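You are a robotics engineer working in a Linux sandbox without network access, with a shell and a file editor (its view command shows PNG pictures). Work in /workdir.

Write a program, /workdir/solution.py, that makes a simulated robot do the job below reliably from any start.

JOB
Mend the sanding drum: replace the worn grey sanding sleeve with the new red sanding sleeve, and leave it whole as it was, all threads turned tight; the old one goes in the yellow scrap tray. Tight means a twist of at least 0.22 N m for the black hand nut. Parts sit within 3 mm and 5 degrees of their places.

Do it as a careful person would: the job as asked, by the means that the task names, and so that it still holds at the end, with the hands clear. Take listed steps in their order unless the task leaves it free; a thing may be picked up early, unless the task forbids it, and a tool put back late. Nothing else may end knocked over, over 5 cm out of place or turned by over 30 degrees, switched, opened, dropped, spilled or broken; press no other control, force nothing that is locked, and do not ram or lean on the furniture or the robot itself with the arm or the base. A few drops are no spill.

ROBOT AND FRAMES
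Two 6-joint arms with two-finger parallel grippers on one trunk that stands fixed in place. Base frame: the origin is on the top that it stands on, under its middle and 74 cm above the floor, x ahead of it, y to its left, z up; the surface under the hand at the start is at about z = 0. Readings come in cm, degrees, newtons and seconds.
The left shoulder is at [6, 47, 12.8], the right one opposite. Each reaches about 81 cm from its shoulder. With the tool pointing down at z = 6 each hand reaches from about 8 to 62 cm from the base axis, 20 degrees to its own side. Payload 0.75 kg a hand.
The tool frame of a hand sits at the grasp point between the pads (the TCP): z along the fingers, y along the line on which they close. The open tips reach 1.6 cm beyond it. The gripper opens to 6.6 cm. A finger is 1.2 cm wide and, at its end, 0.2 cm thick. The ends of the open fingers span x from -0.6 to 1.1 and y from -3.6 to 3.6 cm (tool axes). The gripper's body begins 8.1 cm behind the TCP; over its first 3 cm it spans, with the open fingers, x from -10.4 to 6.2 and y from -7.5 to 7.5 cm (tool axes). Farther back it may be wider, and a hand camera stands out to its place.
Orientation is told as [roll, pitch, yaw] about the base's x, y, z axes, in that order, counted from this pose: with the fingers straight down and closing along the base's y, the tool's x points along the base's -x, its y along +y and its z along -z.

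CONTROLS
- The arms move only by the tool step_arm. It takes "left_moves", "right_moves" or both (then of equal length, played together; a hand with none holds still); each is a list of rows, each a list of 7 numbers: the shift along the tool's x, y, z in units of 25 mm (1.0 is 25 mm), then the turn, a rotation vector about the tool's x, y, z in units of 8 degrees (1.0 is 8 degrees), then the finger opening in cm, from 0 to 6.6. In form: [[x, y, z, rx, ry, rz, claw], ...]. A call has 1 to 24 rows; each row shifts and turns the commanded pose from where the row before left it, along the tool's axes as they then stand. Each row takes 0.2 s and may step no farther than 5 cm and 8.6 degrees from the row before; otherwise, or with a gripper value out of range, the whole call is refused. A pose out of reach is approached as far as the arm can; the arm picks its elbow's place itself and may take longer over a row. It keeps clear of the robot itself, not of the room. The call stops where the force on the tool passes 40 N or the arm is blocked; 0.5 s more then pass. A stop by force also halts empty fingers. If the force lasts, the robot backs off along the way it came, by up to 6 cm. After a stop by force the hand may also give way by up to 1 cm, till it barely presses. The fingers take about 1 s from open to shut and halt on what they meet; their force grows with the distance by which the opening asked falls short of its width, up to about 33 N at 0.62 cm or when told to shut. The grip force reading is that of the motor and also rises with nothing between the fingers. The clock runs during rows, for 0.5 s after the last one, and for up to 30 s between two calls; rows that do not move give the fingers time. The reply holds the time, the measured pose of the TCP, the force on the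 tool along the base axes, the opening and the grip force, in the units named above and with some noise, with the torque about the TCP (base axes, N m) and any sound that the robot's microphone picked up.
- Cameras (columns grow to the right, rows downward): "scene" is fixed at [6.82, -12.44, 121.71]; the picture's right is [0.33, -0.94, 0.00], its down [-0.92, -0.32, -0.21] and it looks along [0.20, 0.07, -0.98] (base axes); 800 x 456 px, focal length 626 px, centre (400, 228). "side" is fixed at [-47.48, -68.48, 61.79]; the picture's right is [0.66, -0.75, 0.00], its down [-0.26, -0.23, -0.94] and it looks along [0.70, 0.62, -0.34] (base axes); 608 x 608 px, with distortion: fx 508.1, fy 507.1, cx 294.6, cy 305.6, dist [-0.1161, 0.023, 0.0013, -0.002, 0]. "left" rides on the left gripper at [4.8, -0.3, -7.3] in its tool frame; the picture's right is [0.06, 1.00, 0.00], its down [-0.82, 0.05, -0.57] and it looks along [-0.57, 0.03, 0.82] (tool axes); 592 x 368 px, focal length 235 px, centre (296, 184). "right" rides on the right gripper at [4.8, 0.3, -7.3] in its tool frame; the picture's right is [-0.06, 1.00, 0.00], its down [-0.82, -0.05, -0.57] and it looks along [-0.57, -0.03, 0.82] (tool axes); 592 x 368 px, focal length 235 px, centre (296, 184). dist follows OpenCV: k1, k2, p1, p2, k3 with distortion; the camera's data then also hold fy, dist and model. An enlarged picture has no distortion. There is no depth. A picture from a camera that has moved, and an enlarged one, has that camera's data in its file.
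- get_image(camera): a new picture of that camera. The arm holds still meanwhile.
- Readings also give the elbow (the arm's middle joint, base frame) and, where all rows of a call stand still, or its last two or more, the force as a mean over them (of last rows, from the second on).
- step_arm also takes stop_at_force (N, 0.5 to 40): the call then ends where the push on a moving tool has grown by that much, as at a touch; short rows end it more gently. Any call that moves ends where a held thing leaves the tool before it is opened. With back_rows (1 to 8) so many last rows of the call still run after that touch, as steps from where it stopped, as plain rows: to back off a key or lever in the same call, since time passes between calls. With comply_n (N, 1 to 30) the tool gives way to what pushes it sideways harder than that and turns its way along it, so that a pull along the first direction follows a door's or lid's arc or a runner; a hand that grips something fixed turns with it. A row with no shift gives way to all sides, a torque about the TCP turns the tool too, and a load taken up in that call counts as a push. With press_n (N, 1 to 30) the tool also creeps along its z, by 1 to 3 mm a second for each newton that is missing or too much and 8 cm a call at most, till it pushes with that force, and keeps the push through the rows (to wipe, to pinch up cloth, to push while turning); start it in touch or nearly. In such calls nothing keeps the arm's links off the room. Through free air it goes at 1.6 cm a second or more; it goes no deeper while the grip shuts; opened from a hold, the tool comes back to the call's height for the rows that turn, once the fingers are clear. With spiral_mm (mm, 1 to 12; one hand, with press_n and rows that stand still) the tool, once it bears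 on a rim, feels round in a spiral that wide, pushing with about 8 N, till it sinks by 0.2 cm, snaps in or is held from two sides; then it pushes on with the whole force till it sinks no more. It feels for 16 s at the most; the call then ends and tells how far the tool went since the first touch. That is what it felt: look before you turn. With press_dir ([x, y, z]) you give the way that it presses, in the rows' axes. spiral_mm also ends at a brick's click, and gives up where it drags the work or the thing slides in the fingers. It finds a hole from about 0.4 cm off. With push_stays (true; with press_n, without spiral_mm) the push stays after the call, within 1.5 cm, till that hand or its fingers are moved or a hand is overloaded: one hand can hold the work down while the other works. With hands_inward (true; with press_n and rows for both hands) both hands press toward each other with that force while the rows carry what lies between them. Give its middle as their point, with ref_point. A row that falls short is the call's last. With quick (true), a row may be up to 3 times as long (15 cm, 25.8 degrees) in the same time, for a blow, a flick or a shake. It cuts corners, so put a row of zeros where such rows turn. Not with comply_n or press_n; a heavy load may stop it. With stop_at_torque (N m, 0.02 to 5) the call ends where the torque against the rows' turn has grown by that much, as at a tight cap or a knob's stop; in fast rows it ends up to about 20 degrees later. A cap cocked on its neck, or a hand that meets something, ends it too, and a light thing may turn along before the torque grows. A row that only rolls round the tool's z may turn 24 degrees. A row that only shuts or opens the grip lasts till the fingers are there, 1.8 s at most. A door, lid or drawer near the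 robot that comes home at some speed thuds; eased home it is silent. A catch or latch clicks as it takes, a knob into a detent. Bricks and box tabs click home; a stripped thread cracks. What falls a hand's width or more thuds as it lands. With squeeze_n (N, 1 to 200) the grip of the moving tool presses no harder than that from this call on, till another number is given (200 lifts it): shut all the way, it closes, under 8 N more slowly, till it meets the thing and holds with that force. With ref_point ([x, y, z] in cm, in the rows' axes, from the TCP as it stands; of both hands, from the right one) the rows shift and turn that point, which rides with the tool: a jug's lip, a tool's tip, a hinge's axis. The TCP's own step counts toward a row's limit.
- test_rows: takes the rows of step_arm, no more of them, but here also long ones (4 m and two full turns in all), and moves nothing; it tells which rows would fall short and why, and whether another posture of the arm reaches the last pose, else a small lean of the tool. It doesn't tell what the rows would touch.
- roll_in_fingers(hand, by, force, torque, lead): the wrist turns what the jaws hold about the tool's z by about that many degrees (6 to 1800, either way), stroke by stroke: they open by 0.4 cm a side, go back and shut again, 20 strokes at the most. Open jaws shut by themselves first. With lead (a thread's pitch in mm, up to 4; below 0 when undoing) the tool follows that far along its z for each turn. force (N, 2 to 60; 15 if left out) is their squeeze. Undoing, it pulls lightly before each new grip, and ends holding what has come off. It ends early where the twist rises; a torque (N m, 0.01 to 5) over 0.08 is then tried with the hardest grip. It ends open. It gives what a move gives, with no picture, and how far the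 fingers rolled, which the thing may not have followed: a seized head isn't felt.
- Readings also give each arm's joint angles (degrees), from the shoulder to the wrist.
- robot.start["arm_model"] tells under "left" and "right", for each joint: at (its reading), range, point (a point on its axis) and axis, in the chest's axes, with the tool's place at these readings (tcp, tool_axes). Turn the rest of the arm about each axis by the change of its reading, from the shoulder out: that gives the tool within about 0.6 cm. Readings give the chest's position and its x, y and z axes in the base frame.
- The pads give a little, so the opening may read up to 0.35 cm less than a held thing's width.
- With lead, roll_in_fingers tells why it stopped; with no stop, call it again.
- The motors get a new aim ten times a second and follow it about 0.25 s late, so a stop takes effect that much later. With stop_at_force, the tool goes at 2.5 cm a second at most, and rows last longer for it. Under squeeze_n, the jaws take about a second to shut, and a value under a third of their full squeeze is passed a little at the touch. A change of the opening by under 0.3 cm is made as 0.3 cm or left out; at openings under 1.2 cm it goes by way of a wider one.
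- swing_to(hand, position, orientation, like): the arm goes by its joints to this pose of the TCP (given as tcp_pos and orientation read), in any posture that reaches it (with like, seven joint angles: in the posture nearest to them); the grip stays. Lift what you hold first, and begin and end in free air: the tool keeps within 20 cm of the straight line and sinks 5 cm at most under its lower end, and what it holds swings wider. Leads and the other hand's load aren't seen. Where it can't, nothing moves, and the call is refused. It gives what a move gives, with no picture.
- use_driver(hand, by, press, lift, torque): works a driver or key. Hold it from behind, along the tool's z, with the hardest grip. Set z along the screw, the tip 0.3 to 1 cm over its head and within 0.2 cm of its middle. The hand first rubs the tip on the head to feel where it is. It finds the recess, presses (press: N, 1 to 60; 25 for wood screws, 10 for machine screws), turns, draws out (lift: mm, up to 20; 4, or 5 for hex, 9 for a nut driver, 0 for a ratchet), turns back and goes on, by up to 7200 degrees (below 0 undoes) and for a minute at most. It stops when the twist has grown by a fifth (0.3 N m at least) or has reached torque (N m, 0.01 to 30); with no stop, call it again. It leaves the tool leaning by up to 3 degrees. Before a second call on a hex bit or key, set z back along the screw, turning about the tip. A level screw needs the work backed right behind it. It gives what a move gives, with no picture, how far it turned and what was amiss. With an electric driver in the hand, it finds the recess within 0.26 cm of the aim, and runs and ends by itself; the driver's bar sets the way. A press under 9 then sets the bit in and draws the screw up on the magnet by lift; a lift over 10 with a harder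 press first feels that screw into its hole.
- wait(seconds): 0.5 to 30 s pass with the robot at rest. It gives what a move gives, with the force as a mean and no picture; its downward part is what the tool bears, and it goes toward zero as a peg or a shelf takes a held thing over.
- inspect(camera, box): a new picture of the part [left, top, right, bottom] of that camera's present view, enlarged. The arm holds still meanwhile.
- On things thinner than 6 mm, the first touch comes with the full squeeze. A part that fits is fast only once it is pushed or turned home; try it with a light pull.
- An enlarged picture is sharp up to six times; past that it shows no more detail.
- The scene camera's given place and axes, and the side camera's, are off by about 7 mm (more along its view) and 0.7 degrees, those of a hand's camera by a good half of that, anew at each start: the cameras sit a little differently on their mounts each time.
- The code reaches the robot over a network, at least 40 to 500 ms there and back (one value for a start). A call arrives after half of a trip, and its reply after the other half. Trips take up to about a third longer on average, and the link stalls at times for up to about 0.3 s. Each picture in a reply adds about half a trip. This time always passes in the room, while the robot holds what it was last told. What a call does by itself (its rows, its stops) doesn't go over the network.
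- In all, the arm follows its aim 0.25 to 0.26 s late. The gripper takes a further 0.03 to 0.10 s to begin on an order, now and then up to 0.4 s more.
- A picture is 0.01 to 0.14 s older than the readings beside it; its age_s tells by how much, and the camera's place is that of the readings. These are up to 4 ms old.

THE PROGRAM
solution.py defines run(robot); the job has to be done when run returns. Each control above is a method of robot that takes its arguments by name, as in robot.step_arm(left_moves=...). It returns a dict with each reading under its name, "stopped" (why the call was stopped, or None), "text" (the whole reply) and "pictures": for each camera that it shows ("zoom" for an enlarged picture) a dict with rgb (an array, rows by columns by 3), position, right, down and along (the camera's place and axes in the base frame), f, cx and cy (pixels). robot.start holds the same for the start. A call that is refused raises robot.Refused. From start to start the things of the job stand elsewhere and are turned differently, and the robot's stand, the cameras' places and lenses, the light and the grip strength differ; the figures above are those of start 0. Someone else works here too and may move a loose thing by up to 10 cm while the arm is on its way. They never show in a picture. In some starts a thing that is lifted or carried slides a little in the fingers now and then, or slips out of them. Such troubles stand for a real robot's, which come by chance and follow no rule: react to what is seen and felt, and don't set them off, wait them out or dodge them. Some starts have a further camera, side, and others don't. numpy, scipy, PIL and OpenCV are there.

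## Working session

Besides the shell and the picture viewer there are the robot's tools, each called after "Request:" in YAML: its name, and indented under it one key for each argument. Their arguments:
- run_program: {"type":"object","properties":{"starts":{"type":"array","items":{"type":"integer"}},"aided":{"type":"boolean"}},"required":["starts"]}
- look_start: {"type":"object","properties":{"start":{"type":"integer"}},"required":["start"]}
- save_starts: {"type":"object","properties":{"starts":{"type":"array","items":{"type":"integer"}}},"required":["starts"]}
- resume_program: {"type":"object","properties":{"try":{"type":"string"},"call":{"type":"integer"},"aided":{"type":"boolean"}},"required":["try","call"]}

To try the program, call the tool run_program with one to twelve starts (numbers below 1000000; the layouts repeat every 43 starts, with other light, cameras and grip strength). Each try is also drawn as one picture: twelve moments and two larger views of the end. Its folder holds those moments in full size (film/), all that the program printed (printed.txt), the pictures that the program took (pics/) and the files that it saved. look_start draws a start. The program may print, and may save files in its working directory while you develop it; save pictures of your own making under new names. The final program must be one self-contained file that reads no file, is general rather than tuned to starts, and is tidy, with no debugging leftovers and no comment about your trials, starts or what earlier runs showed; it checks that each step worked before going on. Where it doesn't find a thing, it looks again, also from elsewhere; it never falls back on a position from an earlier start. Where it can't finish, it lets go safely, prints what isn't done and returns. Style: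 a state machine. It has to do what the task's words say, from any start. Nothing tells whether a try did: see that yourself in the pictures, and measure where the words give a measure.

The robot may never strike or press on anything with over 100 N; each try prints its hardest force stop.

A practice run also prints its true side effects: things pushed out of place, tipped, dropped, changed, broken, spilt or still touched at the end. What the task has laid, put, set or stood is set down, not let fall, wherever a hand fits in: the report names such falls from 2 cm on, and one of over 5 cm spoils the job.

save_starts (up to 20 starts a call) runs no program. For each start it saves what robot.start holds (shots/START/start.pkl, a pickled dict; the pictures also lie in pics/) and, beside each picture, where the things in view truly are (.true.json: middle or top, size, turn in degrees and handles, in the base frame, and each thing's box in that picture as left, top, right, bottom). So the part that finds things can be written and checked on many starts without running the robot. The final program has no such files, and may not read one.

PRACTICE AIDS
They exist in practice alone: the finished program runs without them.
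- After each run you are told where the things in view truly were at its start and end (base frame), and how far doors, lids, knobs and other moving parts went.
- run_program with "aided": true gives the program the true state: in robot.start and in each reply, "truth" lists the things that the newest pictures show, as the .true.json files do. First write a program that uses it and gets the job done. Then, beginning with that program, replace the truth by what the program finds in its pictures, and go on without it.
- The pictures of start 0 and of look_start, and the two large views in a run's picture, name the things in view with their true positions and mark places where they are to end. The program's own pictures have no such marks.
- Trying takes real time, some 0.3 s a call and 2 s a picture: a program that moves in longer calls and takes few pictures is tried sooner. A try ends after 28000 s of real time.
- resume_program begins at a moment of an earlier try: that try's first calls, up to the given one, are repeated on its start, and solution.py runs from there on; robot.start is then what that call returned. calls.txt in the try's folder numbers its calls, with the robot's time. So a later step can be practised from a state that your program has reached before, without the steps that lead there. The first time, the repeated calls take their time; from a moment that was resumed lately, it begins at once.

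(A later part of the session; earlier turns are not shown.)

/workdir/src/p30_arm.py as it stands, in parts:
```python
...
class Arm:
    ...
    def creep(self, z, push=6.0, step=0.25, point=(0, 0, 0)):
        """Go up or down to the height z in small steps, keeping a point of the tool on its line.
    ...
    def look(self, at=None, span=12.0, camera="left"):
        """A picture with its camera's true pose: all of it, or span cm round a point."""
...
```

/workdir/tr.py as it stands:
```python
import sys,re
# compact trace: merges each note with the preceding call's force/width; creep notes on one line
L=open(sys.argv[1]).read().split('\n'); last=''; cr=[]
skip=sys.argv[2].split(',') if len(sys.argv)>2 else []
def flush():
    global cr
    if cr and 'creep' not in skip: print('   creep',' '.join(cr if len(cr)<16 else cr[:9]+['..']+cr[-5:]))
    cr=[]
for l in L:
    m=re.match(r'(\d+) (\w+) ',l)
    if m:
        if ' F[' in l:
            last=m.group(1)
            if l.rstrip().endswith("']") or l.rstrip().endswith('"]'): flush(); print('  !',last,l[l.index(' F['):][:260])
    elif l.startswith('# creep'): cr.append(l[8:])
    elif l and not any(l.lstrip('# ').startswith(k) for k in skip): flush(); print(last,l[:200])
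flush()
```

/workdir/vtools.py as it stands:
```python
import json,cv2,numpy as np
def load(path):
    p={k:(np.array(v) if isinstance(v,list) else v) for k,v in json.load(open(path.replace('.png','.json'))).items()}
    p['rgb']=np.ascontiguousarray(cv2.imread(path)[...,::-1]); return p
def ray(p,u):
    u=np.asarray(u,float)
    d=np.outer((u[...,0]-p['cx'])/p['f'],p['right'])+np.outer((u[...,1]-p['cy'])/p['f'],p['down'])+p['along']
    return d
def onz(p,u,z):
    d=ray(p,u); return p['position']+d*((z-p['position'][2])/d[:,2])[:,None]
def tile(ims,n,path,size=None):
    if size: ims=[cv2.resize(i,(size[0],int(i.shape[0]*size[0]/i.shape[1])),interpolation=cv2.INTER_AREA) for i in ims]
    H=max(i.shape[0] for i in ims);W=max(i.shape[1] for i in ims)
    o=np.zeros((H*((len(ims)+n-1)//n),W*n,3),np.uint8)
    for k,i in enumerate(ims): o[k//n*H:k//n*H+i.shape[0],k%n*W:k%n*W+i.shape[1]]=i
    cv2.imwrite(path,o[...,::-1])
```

```bash
cd /workdir; python3 tr.py runs/011_start4/trace.txt cal,fingers
```

```text
18 offset [-1.4  0.1  0. ]
   creep 17.06/-1/0.4 17.11/-0/0.3 17.25/-6/0.4 17.38/-4/0.6 17.57/-5/0.2 17.78/-4/0.6 17.97/-6/0.3 18.18/-6/0.6 18.55/-3/0.5
63 pull True
65 held nut 0.98 [-0.13  0.03  0.09] [-0.18 -0.01 11.72]
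65     nut est [29.28 14.87 19.7 ] tilt 0.2 true [30.7, 14.7, 19.7] 0
69 held nut 1.0 [-0.01  0.    0.01] [ 0.04  0.09 11.66]
69     nut est [17.94  4.84  6.19] tilt 0.2 true [19.3, 4.9, 6.2] 0
   creep 3.82/4/0.3 3.59/3/0.8 3.39/3/0.6 3.12/4/0.2 2.91/8/0.6 2.91/14/0.4
78 put False 0.012161091515304534
80 plan flange 3 0 0 0.25
   creep 14.50/4/0.2 14.20/4/0.7 14.05/4/0.2 13.80/1/0.5
95 gripped 4.67
   creep 13.83/-4/0.6 14.09/-5/1.3 14.36/-5/1.4 14.55/-3/1.3 14.83/-6/0.3 14.96/-7/0.3 15.53/-5/0.3 15.89/-6/0.4 16.49/-7/0.5 16.79/-6/0.7
105 held flange 0.63 [ 0.16 -0.01 -0.17] [ 0.09 -1.98  0.21]
105     flange est [29.43 14.58 15.58] tilt 2.2 true [30.8, 14.6, 15.7] 0
109 held flange 0.79 [-0.11  0.06  0.18] [-0.16  1.56 -0.23]
109     flange est [12.2  11.89  6.22] tilt 0.6 true [13.6, 12.0, 6.2] 0
   creep 2.68/3/1.6 2.44/3/0.5 2.24/3/0.8 2.01/4/0.8 1.78/3/0.1 1.71/13/0.7
118 put False 0.04258364590927188
120 plan worn sleeve 3 0 0 4.0
   creep 10.76/4/0.4 10.55/3/1.0 10.30/4/0.8 10.21/5/0.5
132 gripped 4.5
   creep 10.23/-4/0.3 10.51/-6/1.8 10.76/-6/1.9 11.68/-5/1.4 12.34/-6/0.6 13.27/-6/0.8 14.02/-6/0.2 14.75/-6/0.1 15.51/-6/0.2 16.40/-6/0.1 17.07/-6/0.1 17.93/-6/0.2 18.59/-6/0.6
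145 held worn sleeve 0.88 [ 0.15  0.03 -0.01] [-0.22 -1.03 -0.03]
145     worn sleeve est [29.42 14.76 16.94] tilt 1.2 true [30.8, 14.6, 16.9] 1
149 held worn sleeve 0.93 [ 0.01  0.01 -0.01] [ 0.04 -0.1   0.  ]
149     worn sleeve est [21.84 32.23  9.39] tilt 2.7 true [23.4, 32.2, 9.3] 3
   creep 6.70/3/0.2 6.55/5/0.2 6.41/5/0.2 6.10/5/0.2 5.87/5/0.8 5.77/14/0.5
158 put False -0.026978877619358244
160 plan new sleeve 2.1 0 90 4.0
166 stand 0.93 new sleeve est [19.28 17.51  3.72] tilt 0.1 true [20.7, 17.6, 3.8] 0
   creep 6.05/4/1.1 5.84/4/0.8 5.46/4/0.6
174 gripped 4.41
175 held new sleeve 0.95 [-0.02  0.03  0.05] [-0.1  -0.02  0.33]
175     new sleeve est [19.1  17.98  6.65] tilt 2.0 true [20.5, 18.0, 6.6] 2
179 held new sleeve 0.89 [-0.    0.01 -0.  ] [ 0.09 -0.    0.41]
179     new sleeve est [29.48 14.45 20.18] tilt 0.9 true [30.9, 14.3, 20.2] 1
186 held new sleeve 0.95 [ 0.  0. -0.] [0.06 0.   0.25]
186     new sleeve est [29.23 14.83 17.06] tilt 0.3 true [30.6, 14.7, 17.0] 0
186 drum 0.95 [-0.03  0.02 12.15]
   creep 19.03/-1/0.3 18.98/3/0.4 18.81/3/1.2 18.48/2/1.1 18.15/4/2.1 17.67/4/1.1 17.55/4/0.5 17.30/4/0.3 17.05/4/0.1 .. 10.51/4/0.4 10.26/2/0.2 10.05/4/0.2 10.00/8/0.1 10.00/12/0.0
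231 fit new sleeve False 0.013027799413558583
231 held new sleeve 0.89 [ 0.01  0.   -0.  ] [-0.   -0.08  0.19]
231     new sleeve est [29.33 14.8   8.35] tilt 0.1 true [30.7, 14.7, 8.4] 0
234 seated new sleeve est [29.4  14.8   8.35] tilt 0.0 true [30.8, 14.7, 8.4] 0
234 plan flange 3.9 0 0 0.25
241 stand 0.83 flange est [11.96 11.97  0.54] tilt 0.1 true [13.4, 12.1, 0.6] 0
   creep 2.37/4/0.8 2.13/4/0.2 1.85/4/0.6
250 gripped 4.67
251 held flange 0.82 [0.09 0.03 0.05] [-0.08 -0.81  0.03]
251     flange est [11.72 12.48  3.08] tilt 1.7 true [13.2, 12.6, 3.1] 2
256 held flange 0.87 [-0.01  0.01 -0.01] [ 0.04  0.09 -0.36]
256     flange est [29.41 14.61 17.74] tilt 0.1 true [30.8, 14.5, 17.7] 0
260 held flange 0.83 [-0.  0.  0.] [ 0.05  0.07 -0.27]
260     flange est [29.37 14.78 16.54] tilt 0.4 true [30.8, 14.7, 16.6] 1
260 drum 0.87 [-0.01 -0.01 14.91]
   creep 17.64/0/0.3 17.56/2/1.5 17.42/2/1.6 17.06/1/1.3 16.87/2/0.3 16.82/2/1.0 16.65/3/0.5 16.61/2/0.6 16.57/-1/1.1 .. 14.42/4/0.3 14.20/4/0.7 13.97/4/0.3 13.87/9/0.1 13.87/15/0.7
291 fit flange False 0.002067608830573775
291 held flange 0.79 [ 0.01 -0.   -0.02] [ 0.07 -0.6  -0.06]
291     flange est [29.38 14.78 12.66] tilt 0.7 true [30.8, 14.7, 12.7] 0
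294 seated flange est [29.4 14.8 12.7] tilt 0.0 true [30.8, 14.7, 12.7] 0
294 plan nut 3.2 0 0 1.4
301 stand 0.93 nut est [17.95  5.    1.65] tilt 0.0 true [19.3, 5.0, 1.7] 0
   creep 3.46/2/0.2 3.22/3/0.8 3.06/4/1.2 3.01/4/1.1
310 gripped 3.86
311 held nut 1.0 [0.06 0.03 0.01] [-0.23 -0.06  0.06]
311     nut est [17.9   5.38  3.74] tilt 2.3 true [19.3, 5.4, 3.7] 2
316 held nut 1.0 [ 0.    0.   -0.01] [-0.01  0.01 12.07]
316     nut est [29.31 14.83 18.46] tilt 0.2 true [30.7, 14.7, 18.4] 0
323 held nut 1.0 [-0.  0.  0.] [0.01 0.01 0.18]
323     nut est [29.36 14.9  17.95] tilt 0.4 true [30.8, 14.8, 17.9] 0
323 drum 0.67 [-0.01  0.03 14.93]
   creep 19.20/-1/0.2 19.09/4/0.1 19.00/1/0.9 18.75/4/1.3 18.68/4/1.5 18.53/4/0.4 18.37/4/1.3 17.97/3/1.2 17.78/4/0.3 17.51/4/0.6 17.35/4/0.7 17.15/4/0.4 16.92/9/0.5 16.91/15/0.6
339 fit nut False 0.7633621715391641
339 held nut 1.0 [ 0.   -0.   -0.01] [0.02 0.08 0.28]
339     nut est [29.38 14.82 15.72] tilt 0.2 true [30.8, 14.7, 15.7] 0
341 first None 16.838092351046015
348 stroke 0 None -159.5 [0.01, 0.25, 0.02] [30.8, 14.7, 15.5] 67.0 [13.9, 17.2]
355 stroke 1 None -159.2 [-0.09, 0.3, 0.01] [30.8, 14.7, 15.4] 108.0 [13.8, 17.1]
360 stroke 2 None -159.3 [-0.09, 0.38, 0.06] [30.8, 14.7, 15.3] 148.0 [13.7, 17.0]
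367 stroke 3 None -159.4 [-0.28, 0.13, 0.06] [30.8, 14.7, 15.2] -172.0 [13.6, 16.9]
372 stroke 4 None -159.3 [-0.35, 0.28, 0.08] [30.8, 14.7, 15.1] -130.0 [13.4, 16.7]
378 stroke 5 None -159.1 [-0.3, 0.38, 0.05] [30.8, 14.7, 15.0] -90.0 [13.3, 16.6]
  ! 383  F[-1.0, 0.4, 0.3] Mz-0.22 w3.86 g23.9 ['stopped in row 8 (left hand): the torque grew by the amount asked; the commanded pose is now the measured one']
383 stroke 6 stopped in row 8 (left hand): the torque grew by the amount asked; the commanded pose is now the measured one 36.6 [0.2, -0.23, -0.22] [30.8, 14.7, 14.9] 159.0 [13.3, 16.6]
385 more 35.1 [0.17, 0.2, 0.2] 157.0
387 more 34.6 [-0.13, 0.11, 0.36] 157.0
389 more 33.8 [-0.23, -0.25, 0.38] 156.0
391 more 33.2 [0.11, 0.05, 0.38] 155.0
393 more 32.2 [0.13, 0.22, 0.26] 154.0
395 more 31.2 [0.12, 0.25, 0.28] 154.0
397 more 30.4 [0.15, 0.28, 0.31] 153.0
399 more 30.0 [-0.25, -0.21, 0.4] 152.0
```

```bash
cd /workdir && for s in 1 34 6; do echo == $s; python3 tr.py runs/011_start$s/trace.txt fingers,creep | grep -v "^[0-9]* cal" | cut -c1-130; done
```

```text
== 1
18 offset [-1.4  0.9  0. ]
68 pull True
70 held nut 0.84 [ 0.05 -0.02 -0.24] [0.1  0.12 0.67]
70     nut est [34.6  15.61 19.66] tilt 0.4 true [36.1, 14.6, 19.6] 0
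73 held nut 1.0 [0.   0.   0.01] [-0.02 -0.13 12.73]
73     nut est [22.31  6.91  6.38] tilt 1.2 true [23.6, 6.3, 6.3] 1
81 put False 0.03892476444936177
83 plan flange 3 0 0 0.25
100 gripped 4.75
110 held flange 0.81 [ 0.03 -0.02 -0.02] [ 0.09 -0.45  0.08]
110     flange est [34.66 15.47 15.79] tilt 1.1 true [36.1, 14.5, 15.8] 1
115 held flange 0.82 [-0.07  0.   -0.29] [-0.01  4.98 -1.13]
115     flange est [33.12 38.05  5.39] tilt 3.1 true [34.8, 37.2, 5.4] 1
124 put False -0.025301183765279456
126 plan worn sleeve 3 0 0 4.0
141 gripped 4.45
154 held worn sleeve 0.9 [ 0.04  0.   -0.01] [0.09 0.41 0.42]
154     worn sleeve est [34.57 15.49 17.1 ] tilt 0.2 true [36.0, 14.6, 17.1] 0
158 held worn sleeve 0.57 [-0.05 -0.02 -0.42] [-0.15 -1.04  0.29]
158     worn sleeve est [20.78 25.22  9.18] tilt 3.5 true [22.4, 24.5, 9.0] 2
167 put False 0.18568009405860142
169 plan new sleeve 4.8 0 0 4.0
177 stand 0.93 new sleeve est [34.47  1.19  3.69] tilt 0.1 true [35.7, 0.3, 3.8] 0
190 gripped 4.49
191 held new sleeve 0.89 [ 0.11 -0.01  0.06] [ 0.02 -0.4   0.39]
191     new sleeve est [34.55  1.16  7.  ] tilt 0.3 true [35.8, 0.3, 7.0] 1
196 held new sleeve 0.89 [-0. -0.  0.] [-0.04  0.02  0.33]
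196     new sleeve est [34.36 15.86 20.49] tilt 0.3 true [35.8, 14.9, 20.5] 0
204 held new sleeve 0.89 [-0.01 -0.    0.  ] [-0.03  0.05  0.4 ]
204     new sleeve est [34.39 15.66 17.32] tilt 0.3 true [35.8, 14.7, 17.3] 0
204 drum 0.98 [-0.02  0.03 12.14]
246 fit new sleeve False -0.037099662729863425
246 held new sleeve 0.91 [0. 0. 0.] [0.01 0.03 0.24]
246     new sleeve est [34.49 15.64  8.33] tilt 0.1 true [35.9, 14.8, 8.4] 0
249 seated new sleeve est [34.4  15.6   8.35] tilt 0.0 true [35.9, 14.8, 8.4] 0
249 plan flange 3.6 0 0 0.25
253 stand 0.10 flange est [34.51 38.21  0.6 ] tilt 0.0 true [40.3, 36.1, 0.6] 0
== 34
18 offset [-0.6  0.5  0. ]
61 pull True
63 held nut 0.93 [ 0.03 -0.01  0.17] [-0.02  0.42  1.91]
63     nut est [30.33 15.2  20.04] tilt 0.3 true [31.0, 14.7, 20.0] 1
66 held nut 1.0 [-0.01 -0.    0.01] [-0.08  0.16  1.73]
66     nut est [17.32  7.65  7.25] tilt 1.9 true [18.1, 7.1, 7.1] 2
75 put False 0.12524934191720716
77 plan flange 3 0 0 0.25
91 gripped 4.66
101 held flange 0.79 [-0.02 -0.02 -0.06] [ 0.06 -0.82  0.58]
101     flange est [30.27 15.28 15.77] tilt 0.8 true [30.9, 14.8, 15.8] 0
105 held flange 0.75 [ 0.   -0.01 -0.04] [ 0.07  0.19 -0.15]
105     flange est [12.36 16.57  5.9 ] tilt 1.9 true [13.1, 16.1, 5.9] 1
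114 put False 0.05866579419661111
116 plan worn sleeve 3 0 0 4.0
130 gripped 4.48
143 held worn sleeve 0.95 [ 0.18 -0.01 -0.04] [-0.07 -0.67  0.27]
143     worn sleeve est [30.22 15.17 16.8 ] tilt 0.8 true [30.8, 14.7, 16.8] 1
148 held worn sleeve 0.88 [-0.01 -0.02 -0.49] [-0.3   0.39  0.37]
148     worn sleeve est [17.72 32.04  8.2 ] tilt 0.7 true [18.2, 31.5, 8.2] 1
156 put False 0.33371678929884663
158 plan new sleeve 2.1 0 -150 5.0
165 stand 0.80 new sleeve est [37.91 11.59  3.68] tilt 0.1 true [38.6, 11.2, 3.8] 0
174 gripped 4.48
175 held new sleeve 0.86 [ 0.05 -0.01 -0.09] [-0.02  0.42  0.48]
175     new sleeve est [37.67 11.85  5.62] tilt 2.0 true [38.4, 11.5, 5.7] 2
181 held new sleeve 0.87 [ 0. -0. -0.] [-0.07 -0.    0.56]
181     new sleeve est [30.12 15.18 20.6 ] tilt 0.3 true [30.7, 14.7, 20.6] 0
186 held new sleeve 0.91 [-0. -0.  0.] [0.   0.03 0.63]
186     new sleeve est [30.26 15.25 17.05] tilt 0.3 true [30.9, 14.8, 17.1] 0
186 drum 0.92 [-0.03  0.01 12.1 ]
231 fit new sleeve True -0.046392718848334624
231 held new sleeve 0.88 [-0.01 -0.01 -0.01] [-0.06  0.13  0.52]
231     new sleeve est [30.29 15.2   8.3 ] tilt 0.1 true [30.9, 14.7, 8.4] 0
234 seated new sleeve est [30.2  15.2   8.35] tilt 0.0 true [30.9, 14.7, 8.4] 0
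234 plan flange 3.6 0 0 0.25
241 stand 0.75 flange est [12.08 16.96  0.64] tilt 0.1 true [12.8, 16.5, 0.6] 0
250 gripped 4.66
251 held flange 0.69 [0.04 0.03 0.01] [-0.18  1.03  0.14]
251     flange est [12.09 17.46  3.55] tilt 2.8 true [12.7, 17.0, 3.5] 2
256 held flange 0.78 [-0.04 -0.04  0.03] [ 0.17 -1.8  -0.21]
256     flange est [30.38 15.08 17.94] tilt 2.2 true [31.0, 14.5, 18.0] 2
260 held flange 0.84 [-0. -0. -0.] [-0.    0.08 -0.33]
260     flange est [30.33 15.2  16.73] tilt 0.3 true [31.0, 14.7, 16.7] 1
260 drum 0.91 [-0.04 -0.   14.91]
283 fit flange False -0.030734321966262357
283 held flange 0.87 [ 0.01 -0.01 -0.  ] [ 0.08 -0.66 -0.04]
283     flange est [30.22 15.23 12.68] tilt 0.5 true [30.9, 14.7, 12.7] 0
286 seated flange est [30.2 15.2 12.7] tilt 0.0 true [30.9, 14.7, 12.7] 0
286 plan nut 3.2 0 0 1.4
293 stand 0.04 nut est [15.47  8.79  1.53] tilt 0.0 true [22.8, 3.1, 1.7] 0
== 6
18 offset [ 0.8 -0.7  0. ]
66 pull True
68 held nut 1.0 [-0.12  0.01 -0.07] [-0.1  -0.    5.11]
68     nut est [31.45 14.11 19.55] tilt 0.4 true [30.7, 14.8, 19.5] 1
72 held nut 1.0 [-0.  0. -0.] [0.02 0.05 5.07]
72     nut est [17.05 10.04  6.92] tilt 1.4 true [16.3, 10.9, 6.8] 1
81 put False 0.0480263948582107
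83 plan flange 3 0 0 0.25
96 gripped 4.67
106 held flange 0.86 [ 0.    0.02 -0.  ] [-0.07 -0.59 -0.34]
106     flange est [31.55 13.95 15.7 ] tilt 0.6 true [30.8, 14.7, 15.8] 0
110 held flange 0.84 [-0. -0. -0.] [ 0.07  0.13 -0.19]
110     flange est [24.21  2.88  6.42] tilt 1.7 true [23.5, 3.7, 6.4] 1
120 put False 0.027476193021511497
122 plan worn sleeve 3 0 0 4.0
134 gripped 4.48
147 held worn sleeve 0.94 [ 0.03  0.03 -0.01] [0.02 0.19 0.25]
147     worn sleeve est [31.66 13.88 16.83] tilt 0.2 true [30.9, 14.6, 16.9] 0
151 held worn sleeve 0.93 [ 0.01  0.01 -0.  ] [ 0.06 -0.07  0.26]
151     worn sleeve est [19.57 30.17  9.29] tilt 2.5 true [18.8, 31.0, 9.2] 2
160 put False 0.041854866755945075
162 plan new sleeve 6.7 12 0 4.0
169 stand 0.00 new sleeve est [38.18 -3.1   3.77] tilt 0.0 true [31.9, 3.0, 3.8] 0
```

```bash
cd /workdir
sed -n 370,385p runs/011_start4/calls.txt | cut -c1-120; cat > solution.py <<'E'
import numpy as np
def run(robot):
    def go(rows, **k): return robot.step_arm(left_moves=rows, **k)
    def yaw():
        r = robot.inspect(camera='left', box=[200,100,400,260])
        return [(t['yaw'], t['foot_top_z'][0]) for t in r['truth'] if 'nut' in t['name'] and 'yaw' in t]
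    go([[0,0,0,0,0,0,5.2]]*3); go([[0,0,0,0,0,-2.5,5.2]]*16+[[0,0,0,0,0,0,5.2]]*2)
    go([[0,0,0,0,0,0,0]]*3, squeeze_n=200)
    for i in range(31):
        r = go([[0,0,0,0,0,10/8,0]]+[[0,0,0,0,0,0,0]]*2)
        print(r['left_joint angles'][-1], r['left_moment'][2], r['left_gripper_force'], yaw() if i%2==0 else '', r['stopped'] or '', [l for l in r['text'].split('\n') if 'sound' in l or 'crack' in l] or '')
E
```

```text
370 684.9 s step_arm
371 686.9 s step_arm
372 691.5 s step_arm
373 691.9 s inspect
374 693.8 s step_arm
375 698.5 s step_arm
376 699.8 s step_arm
377 701.8 s step_arm
378 706.5 s step_arm
379 706.9 s inspect
380 708.8 s step_arm
381 713.4 s step_arm
382 715.5 s step_arm
383 718.1 s step_arm
384 718.4 s inspect
385 720.1 s step_arm
```

Request:
resume_program:
  try: "runs/011_start4"
  call: 378
  aided: true

```text
start 4: the program ran to its end; ended at 770 s after 50 calls; force stops 1, the hardest at 53 N; side effects: sd knob is still touched; picture: runs/012_start4/film.png
truly, at the start (base frame, cm): new red sanding sleeve middle [20.7, 17.6, 3.8], turned -23.0 degrees; aluminium drum flange middle [30.8, 14.7, 12.7], turned -90.0 degrees; black hand nut middle [30.8, 14.7, 15.0], turned -90.0 degrees; worn grey sanding sleeve middle [30.8, 14.7, 8.4], turned -90.0 degrees; yellow scrap tray top [23.1, 32.4, 0.4], turned -90.0 degrees; yellow scrap tray middle [23.1, 32.4, 1.8], turned -90.0 degrees; leaflet middle [51.7, 30.4, 13.3], turned -92.0 degrees; leaflet middle [54.2, -44.8, 13.3], turned -90.0 degrees; cork backing block middle [21.8, -21.8, 1.5], turned -90.0 degrees; turned cherry bowl middle [34.8, -16.3, 2.8], turned -90.0 degrees
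truly, at the end (base frame, cm): new red sanding sleeve middle [30.8, 14.7, 8.3], turned -100.0 degrees; aluminium drum flange middle [30.8, 14.7, 12.7], turned -91.0 degrees; black hand nut middle [30.8, 14.7, 14.9], turned 130.0 degrees; worn grey sanding sleeve middle [23.3, 32.5, 4.2], turned -80.0 degrees; leaflet middle [51.7, 30.4, 13.3], turned -92.0 degrees; yellow scrap tray middle [23.1, 32.4, 1.8], turned -90.0 degrees; turned cherry bowl middle [34.8, -16.3, 2.8], turned -90.0 degrees; leaflet middle [54.2, -44.8, 13.3], turned -90.0 degrees; cork backing block middle [21.8, -21.8, 1.5], turned -90.0 degrees
150.9 0.03 30.4 [(-99.0, 13.3)]  
140.6 0.05 30.5   
130.6 0.07 29.8 [(-119.0, 13.3)]  
120.8 0.11 30.3   
110.9 0.06 29.8 [(-139.0, 13.3)]  
100.9 0.09 29.6   
91.0 0.09 30.3 [(-159.0, 13.3)]  
80.8 0.08 29.9   
70.8 0.1 29.8 [(-179.0, 13.3)]  
60.8 0.13 29.5   
51.9 0.3 30.0 [(162.0, 13.3)]  
42.3 0.46 30.8   
32.9 0.65 30.3 [(143.0, 13.3)]  
22.5 0.53 29.6   
13.6 0.74 29.5 [(139.0, 13.3)]  
2.3 0.56 29.7   
-7.0 0.76 30.3 [(137.0, 13.3)]  
-17.3 0.57 30.1   
-26.4 0.88 29.9 [(136.0, 13.3)]  
-37.4 0.57 30.0   
-46.7 0.78 30.1 [(134.0, 13.3)]  
-57.6 0.51 30.1   
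-66.6 0.79 30.2 [(132.0, 13.3)]  
-77.5 0.57 30.2   
-86.4 0.75 29.9 [(130.0, 13.3)]  
-97.1 0.6 28.9   
-107.5 0.5 24.2 [(130.0, 13.3)]  
-117.7 0.48 24.3   
-127.3 0.68 29.3 [(130.0, 13.3)]  
-136.7 0.77 28.7   
-144.4 -0.04 27.3 [(129.0, 13.3)] stopped in row 3 (left hand): the force on the tool passed its limit at 53 N (the readings are from after the stop); the commanded pose is now the measured one
```

```bash
cd /workdir
python3 -c "
from vtools import *
import glob
ims=[]
for s in (1,6,34):
    for f in sorted(glob.glob(f'runs/011_start{s}/film/*.png'))[-6:]:
        im=cv2.imread(f)[...,::-1].copy(); cv2.putText(im,f.split('/')[-1],(5,30),0,1,(255,0,0),2); ims.append(im[:, 50:650])
tile(ims,6,'viz/a.png',(330,))
"; for s in 1 6 34; do tail -12 runs/011_start$s/calls.txt | tr '\n' ';'; echo; done
```

```text
243 409.7 s step_arm;244 411.0 s step_arm;245 412.2 s step_arm;246 413.5 s step_arm;247 413.7 s inspect;248 415.3 s step_arm;249 417.8 s step_arm;250 418.0 s inspect;251 419.8 s step_arm;252 424.9 s step_arm;253 427.8 s step_arm;254 428.0 s inspect;
159 300.2 s step_arm;160 301.5 s step_arm;161 303.3 s step_arm;162 305.8 s step_arm;163 308.0 s step_arm;164 313.5 s step_arm;165 316.4 s step_arm;166 317.5 s step_arm;167 318.6 s step_arm;168 321.0 s step_arm;169 322.1 s step_arm;170 322.3 s inspect;
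283 443.7 s step_arm;284 443.8 s inspect;285 445.4 s step_arm;286 448.0 s step_arm;287 448.1 s inspect;288 449.3 s step_arm;289 451.3 s step_arm;290 453.9 s step_arm;291 454.9 s step_arm;292 455.9 s step_arm;293 456.9 s step_arm;294 456.9 s inspect;
```

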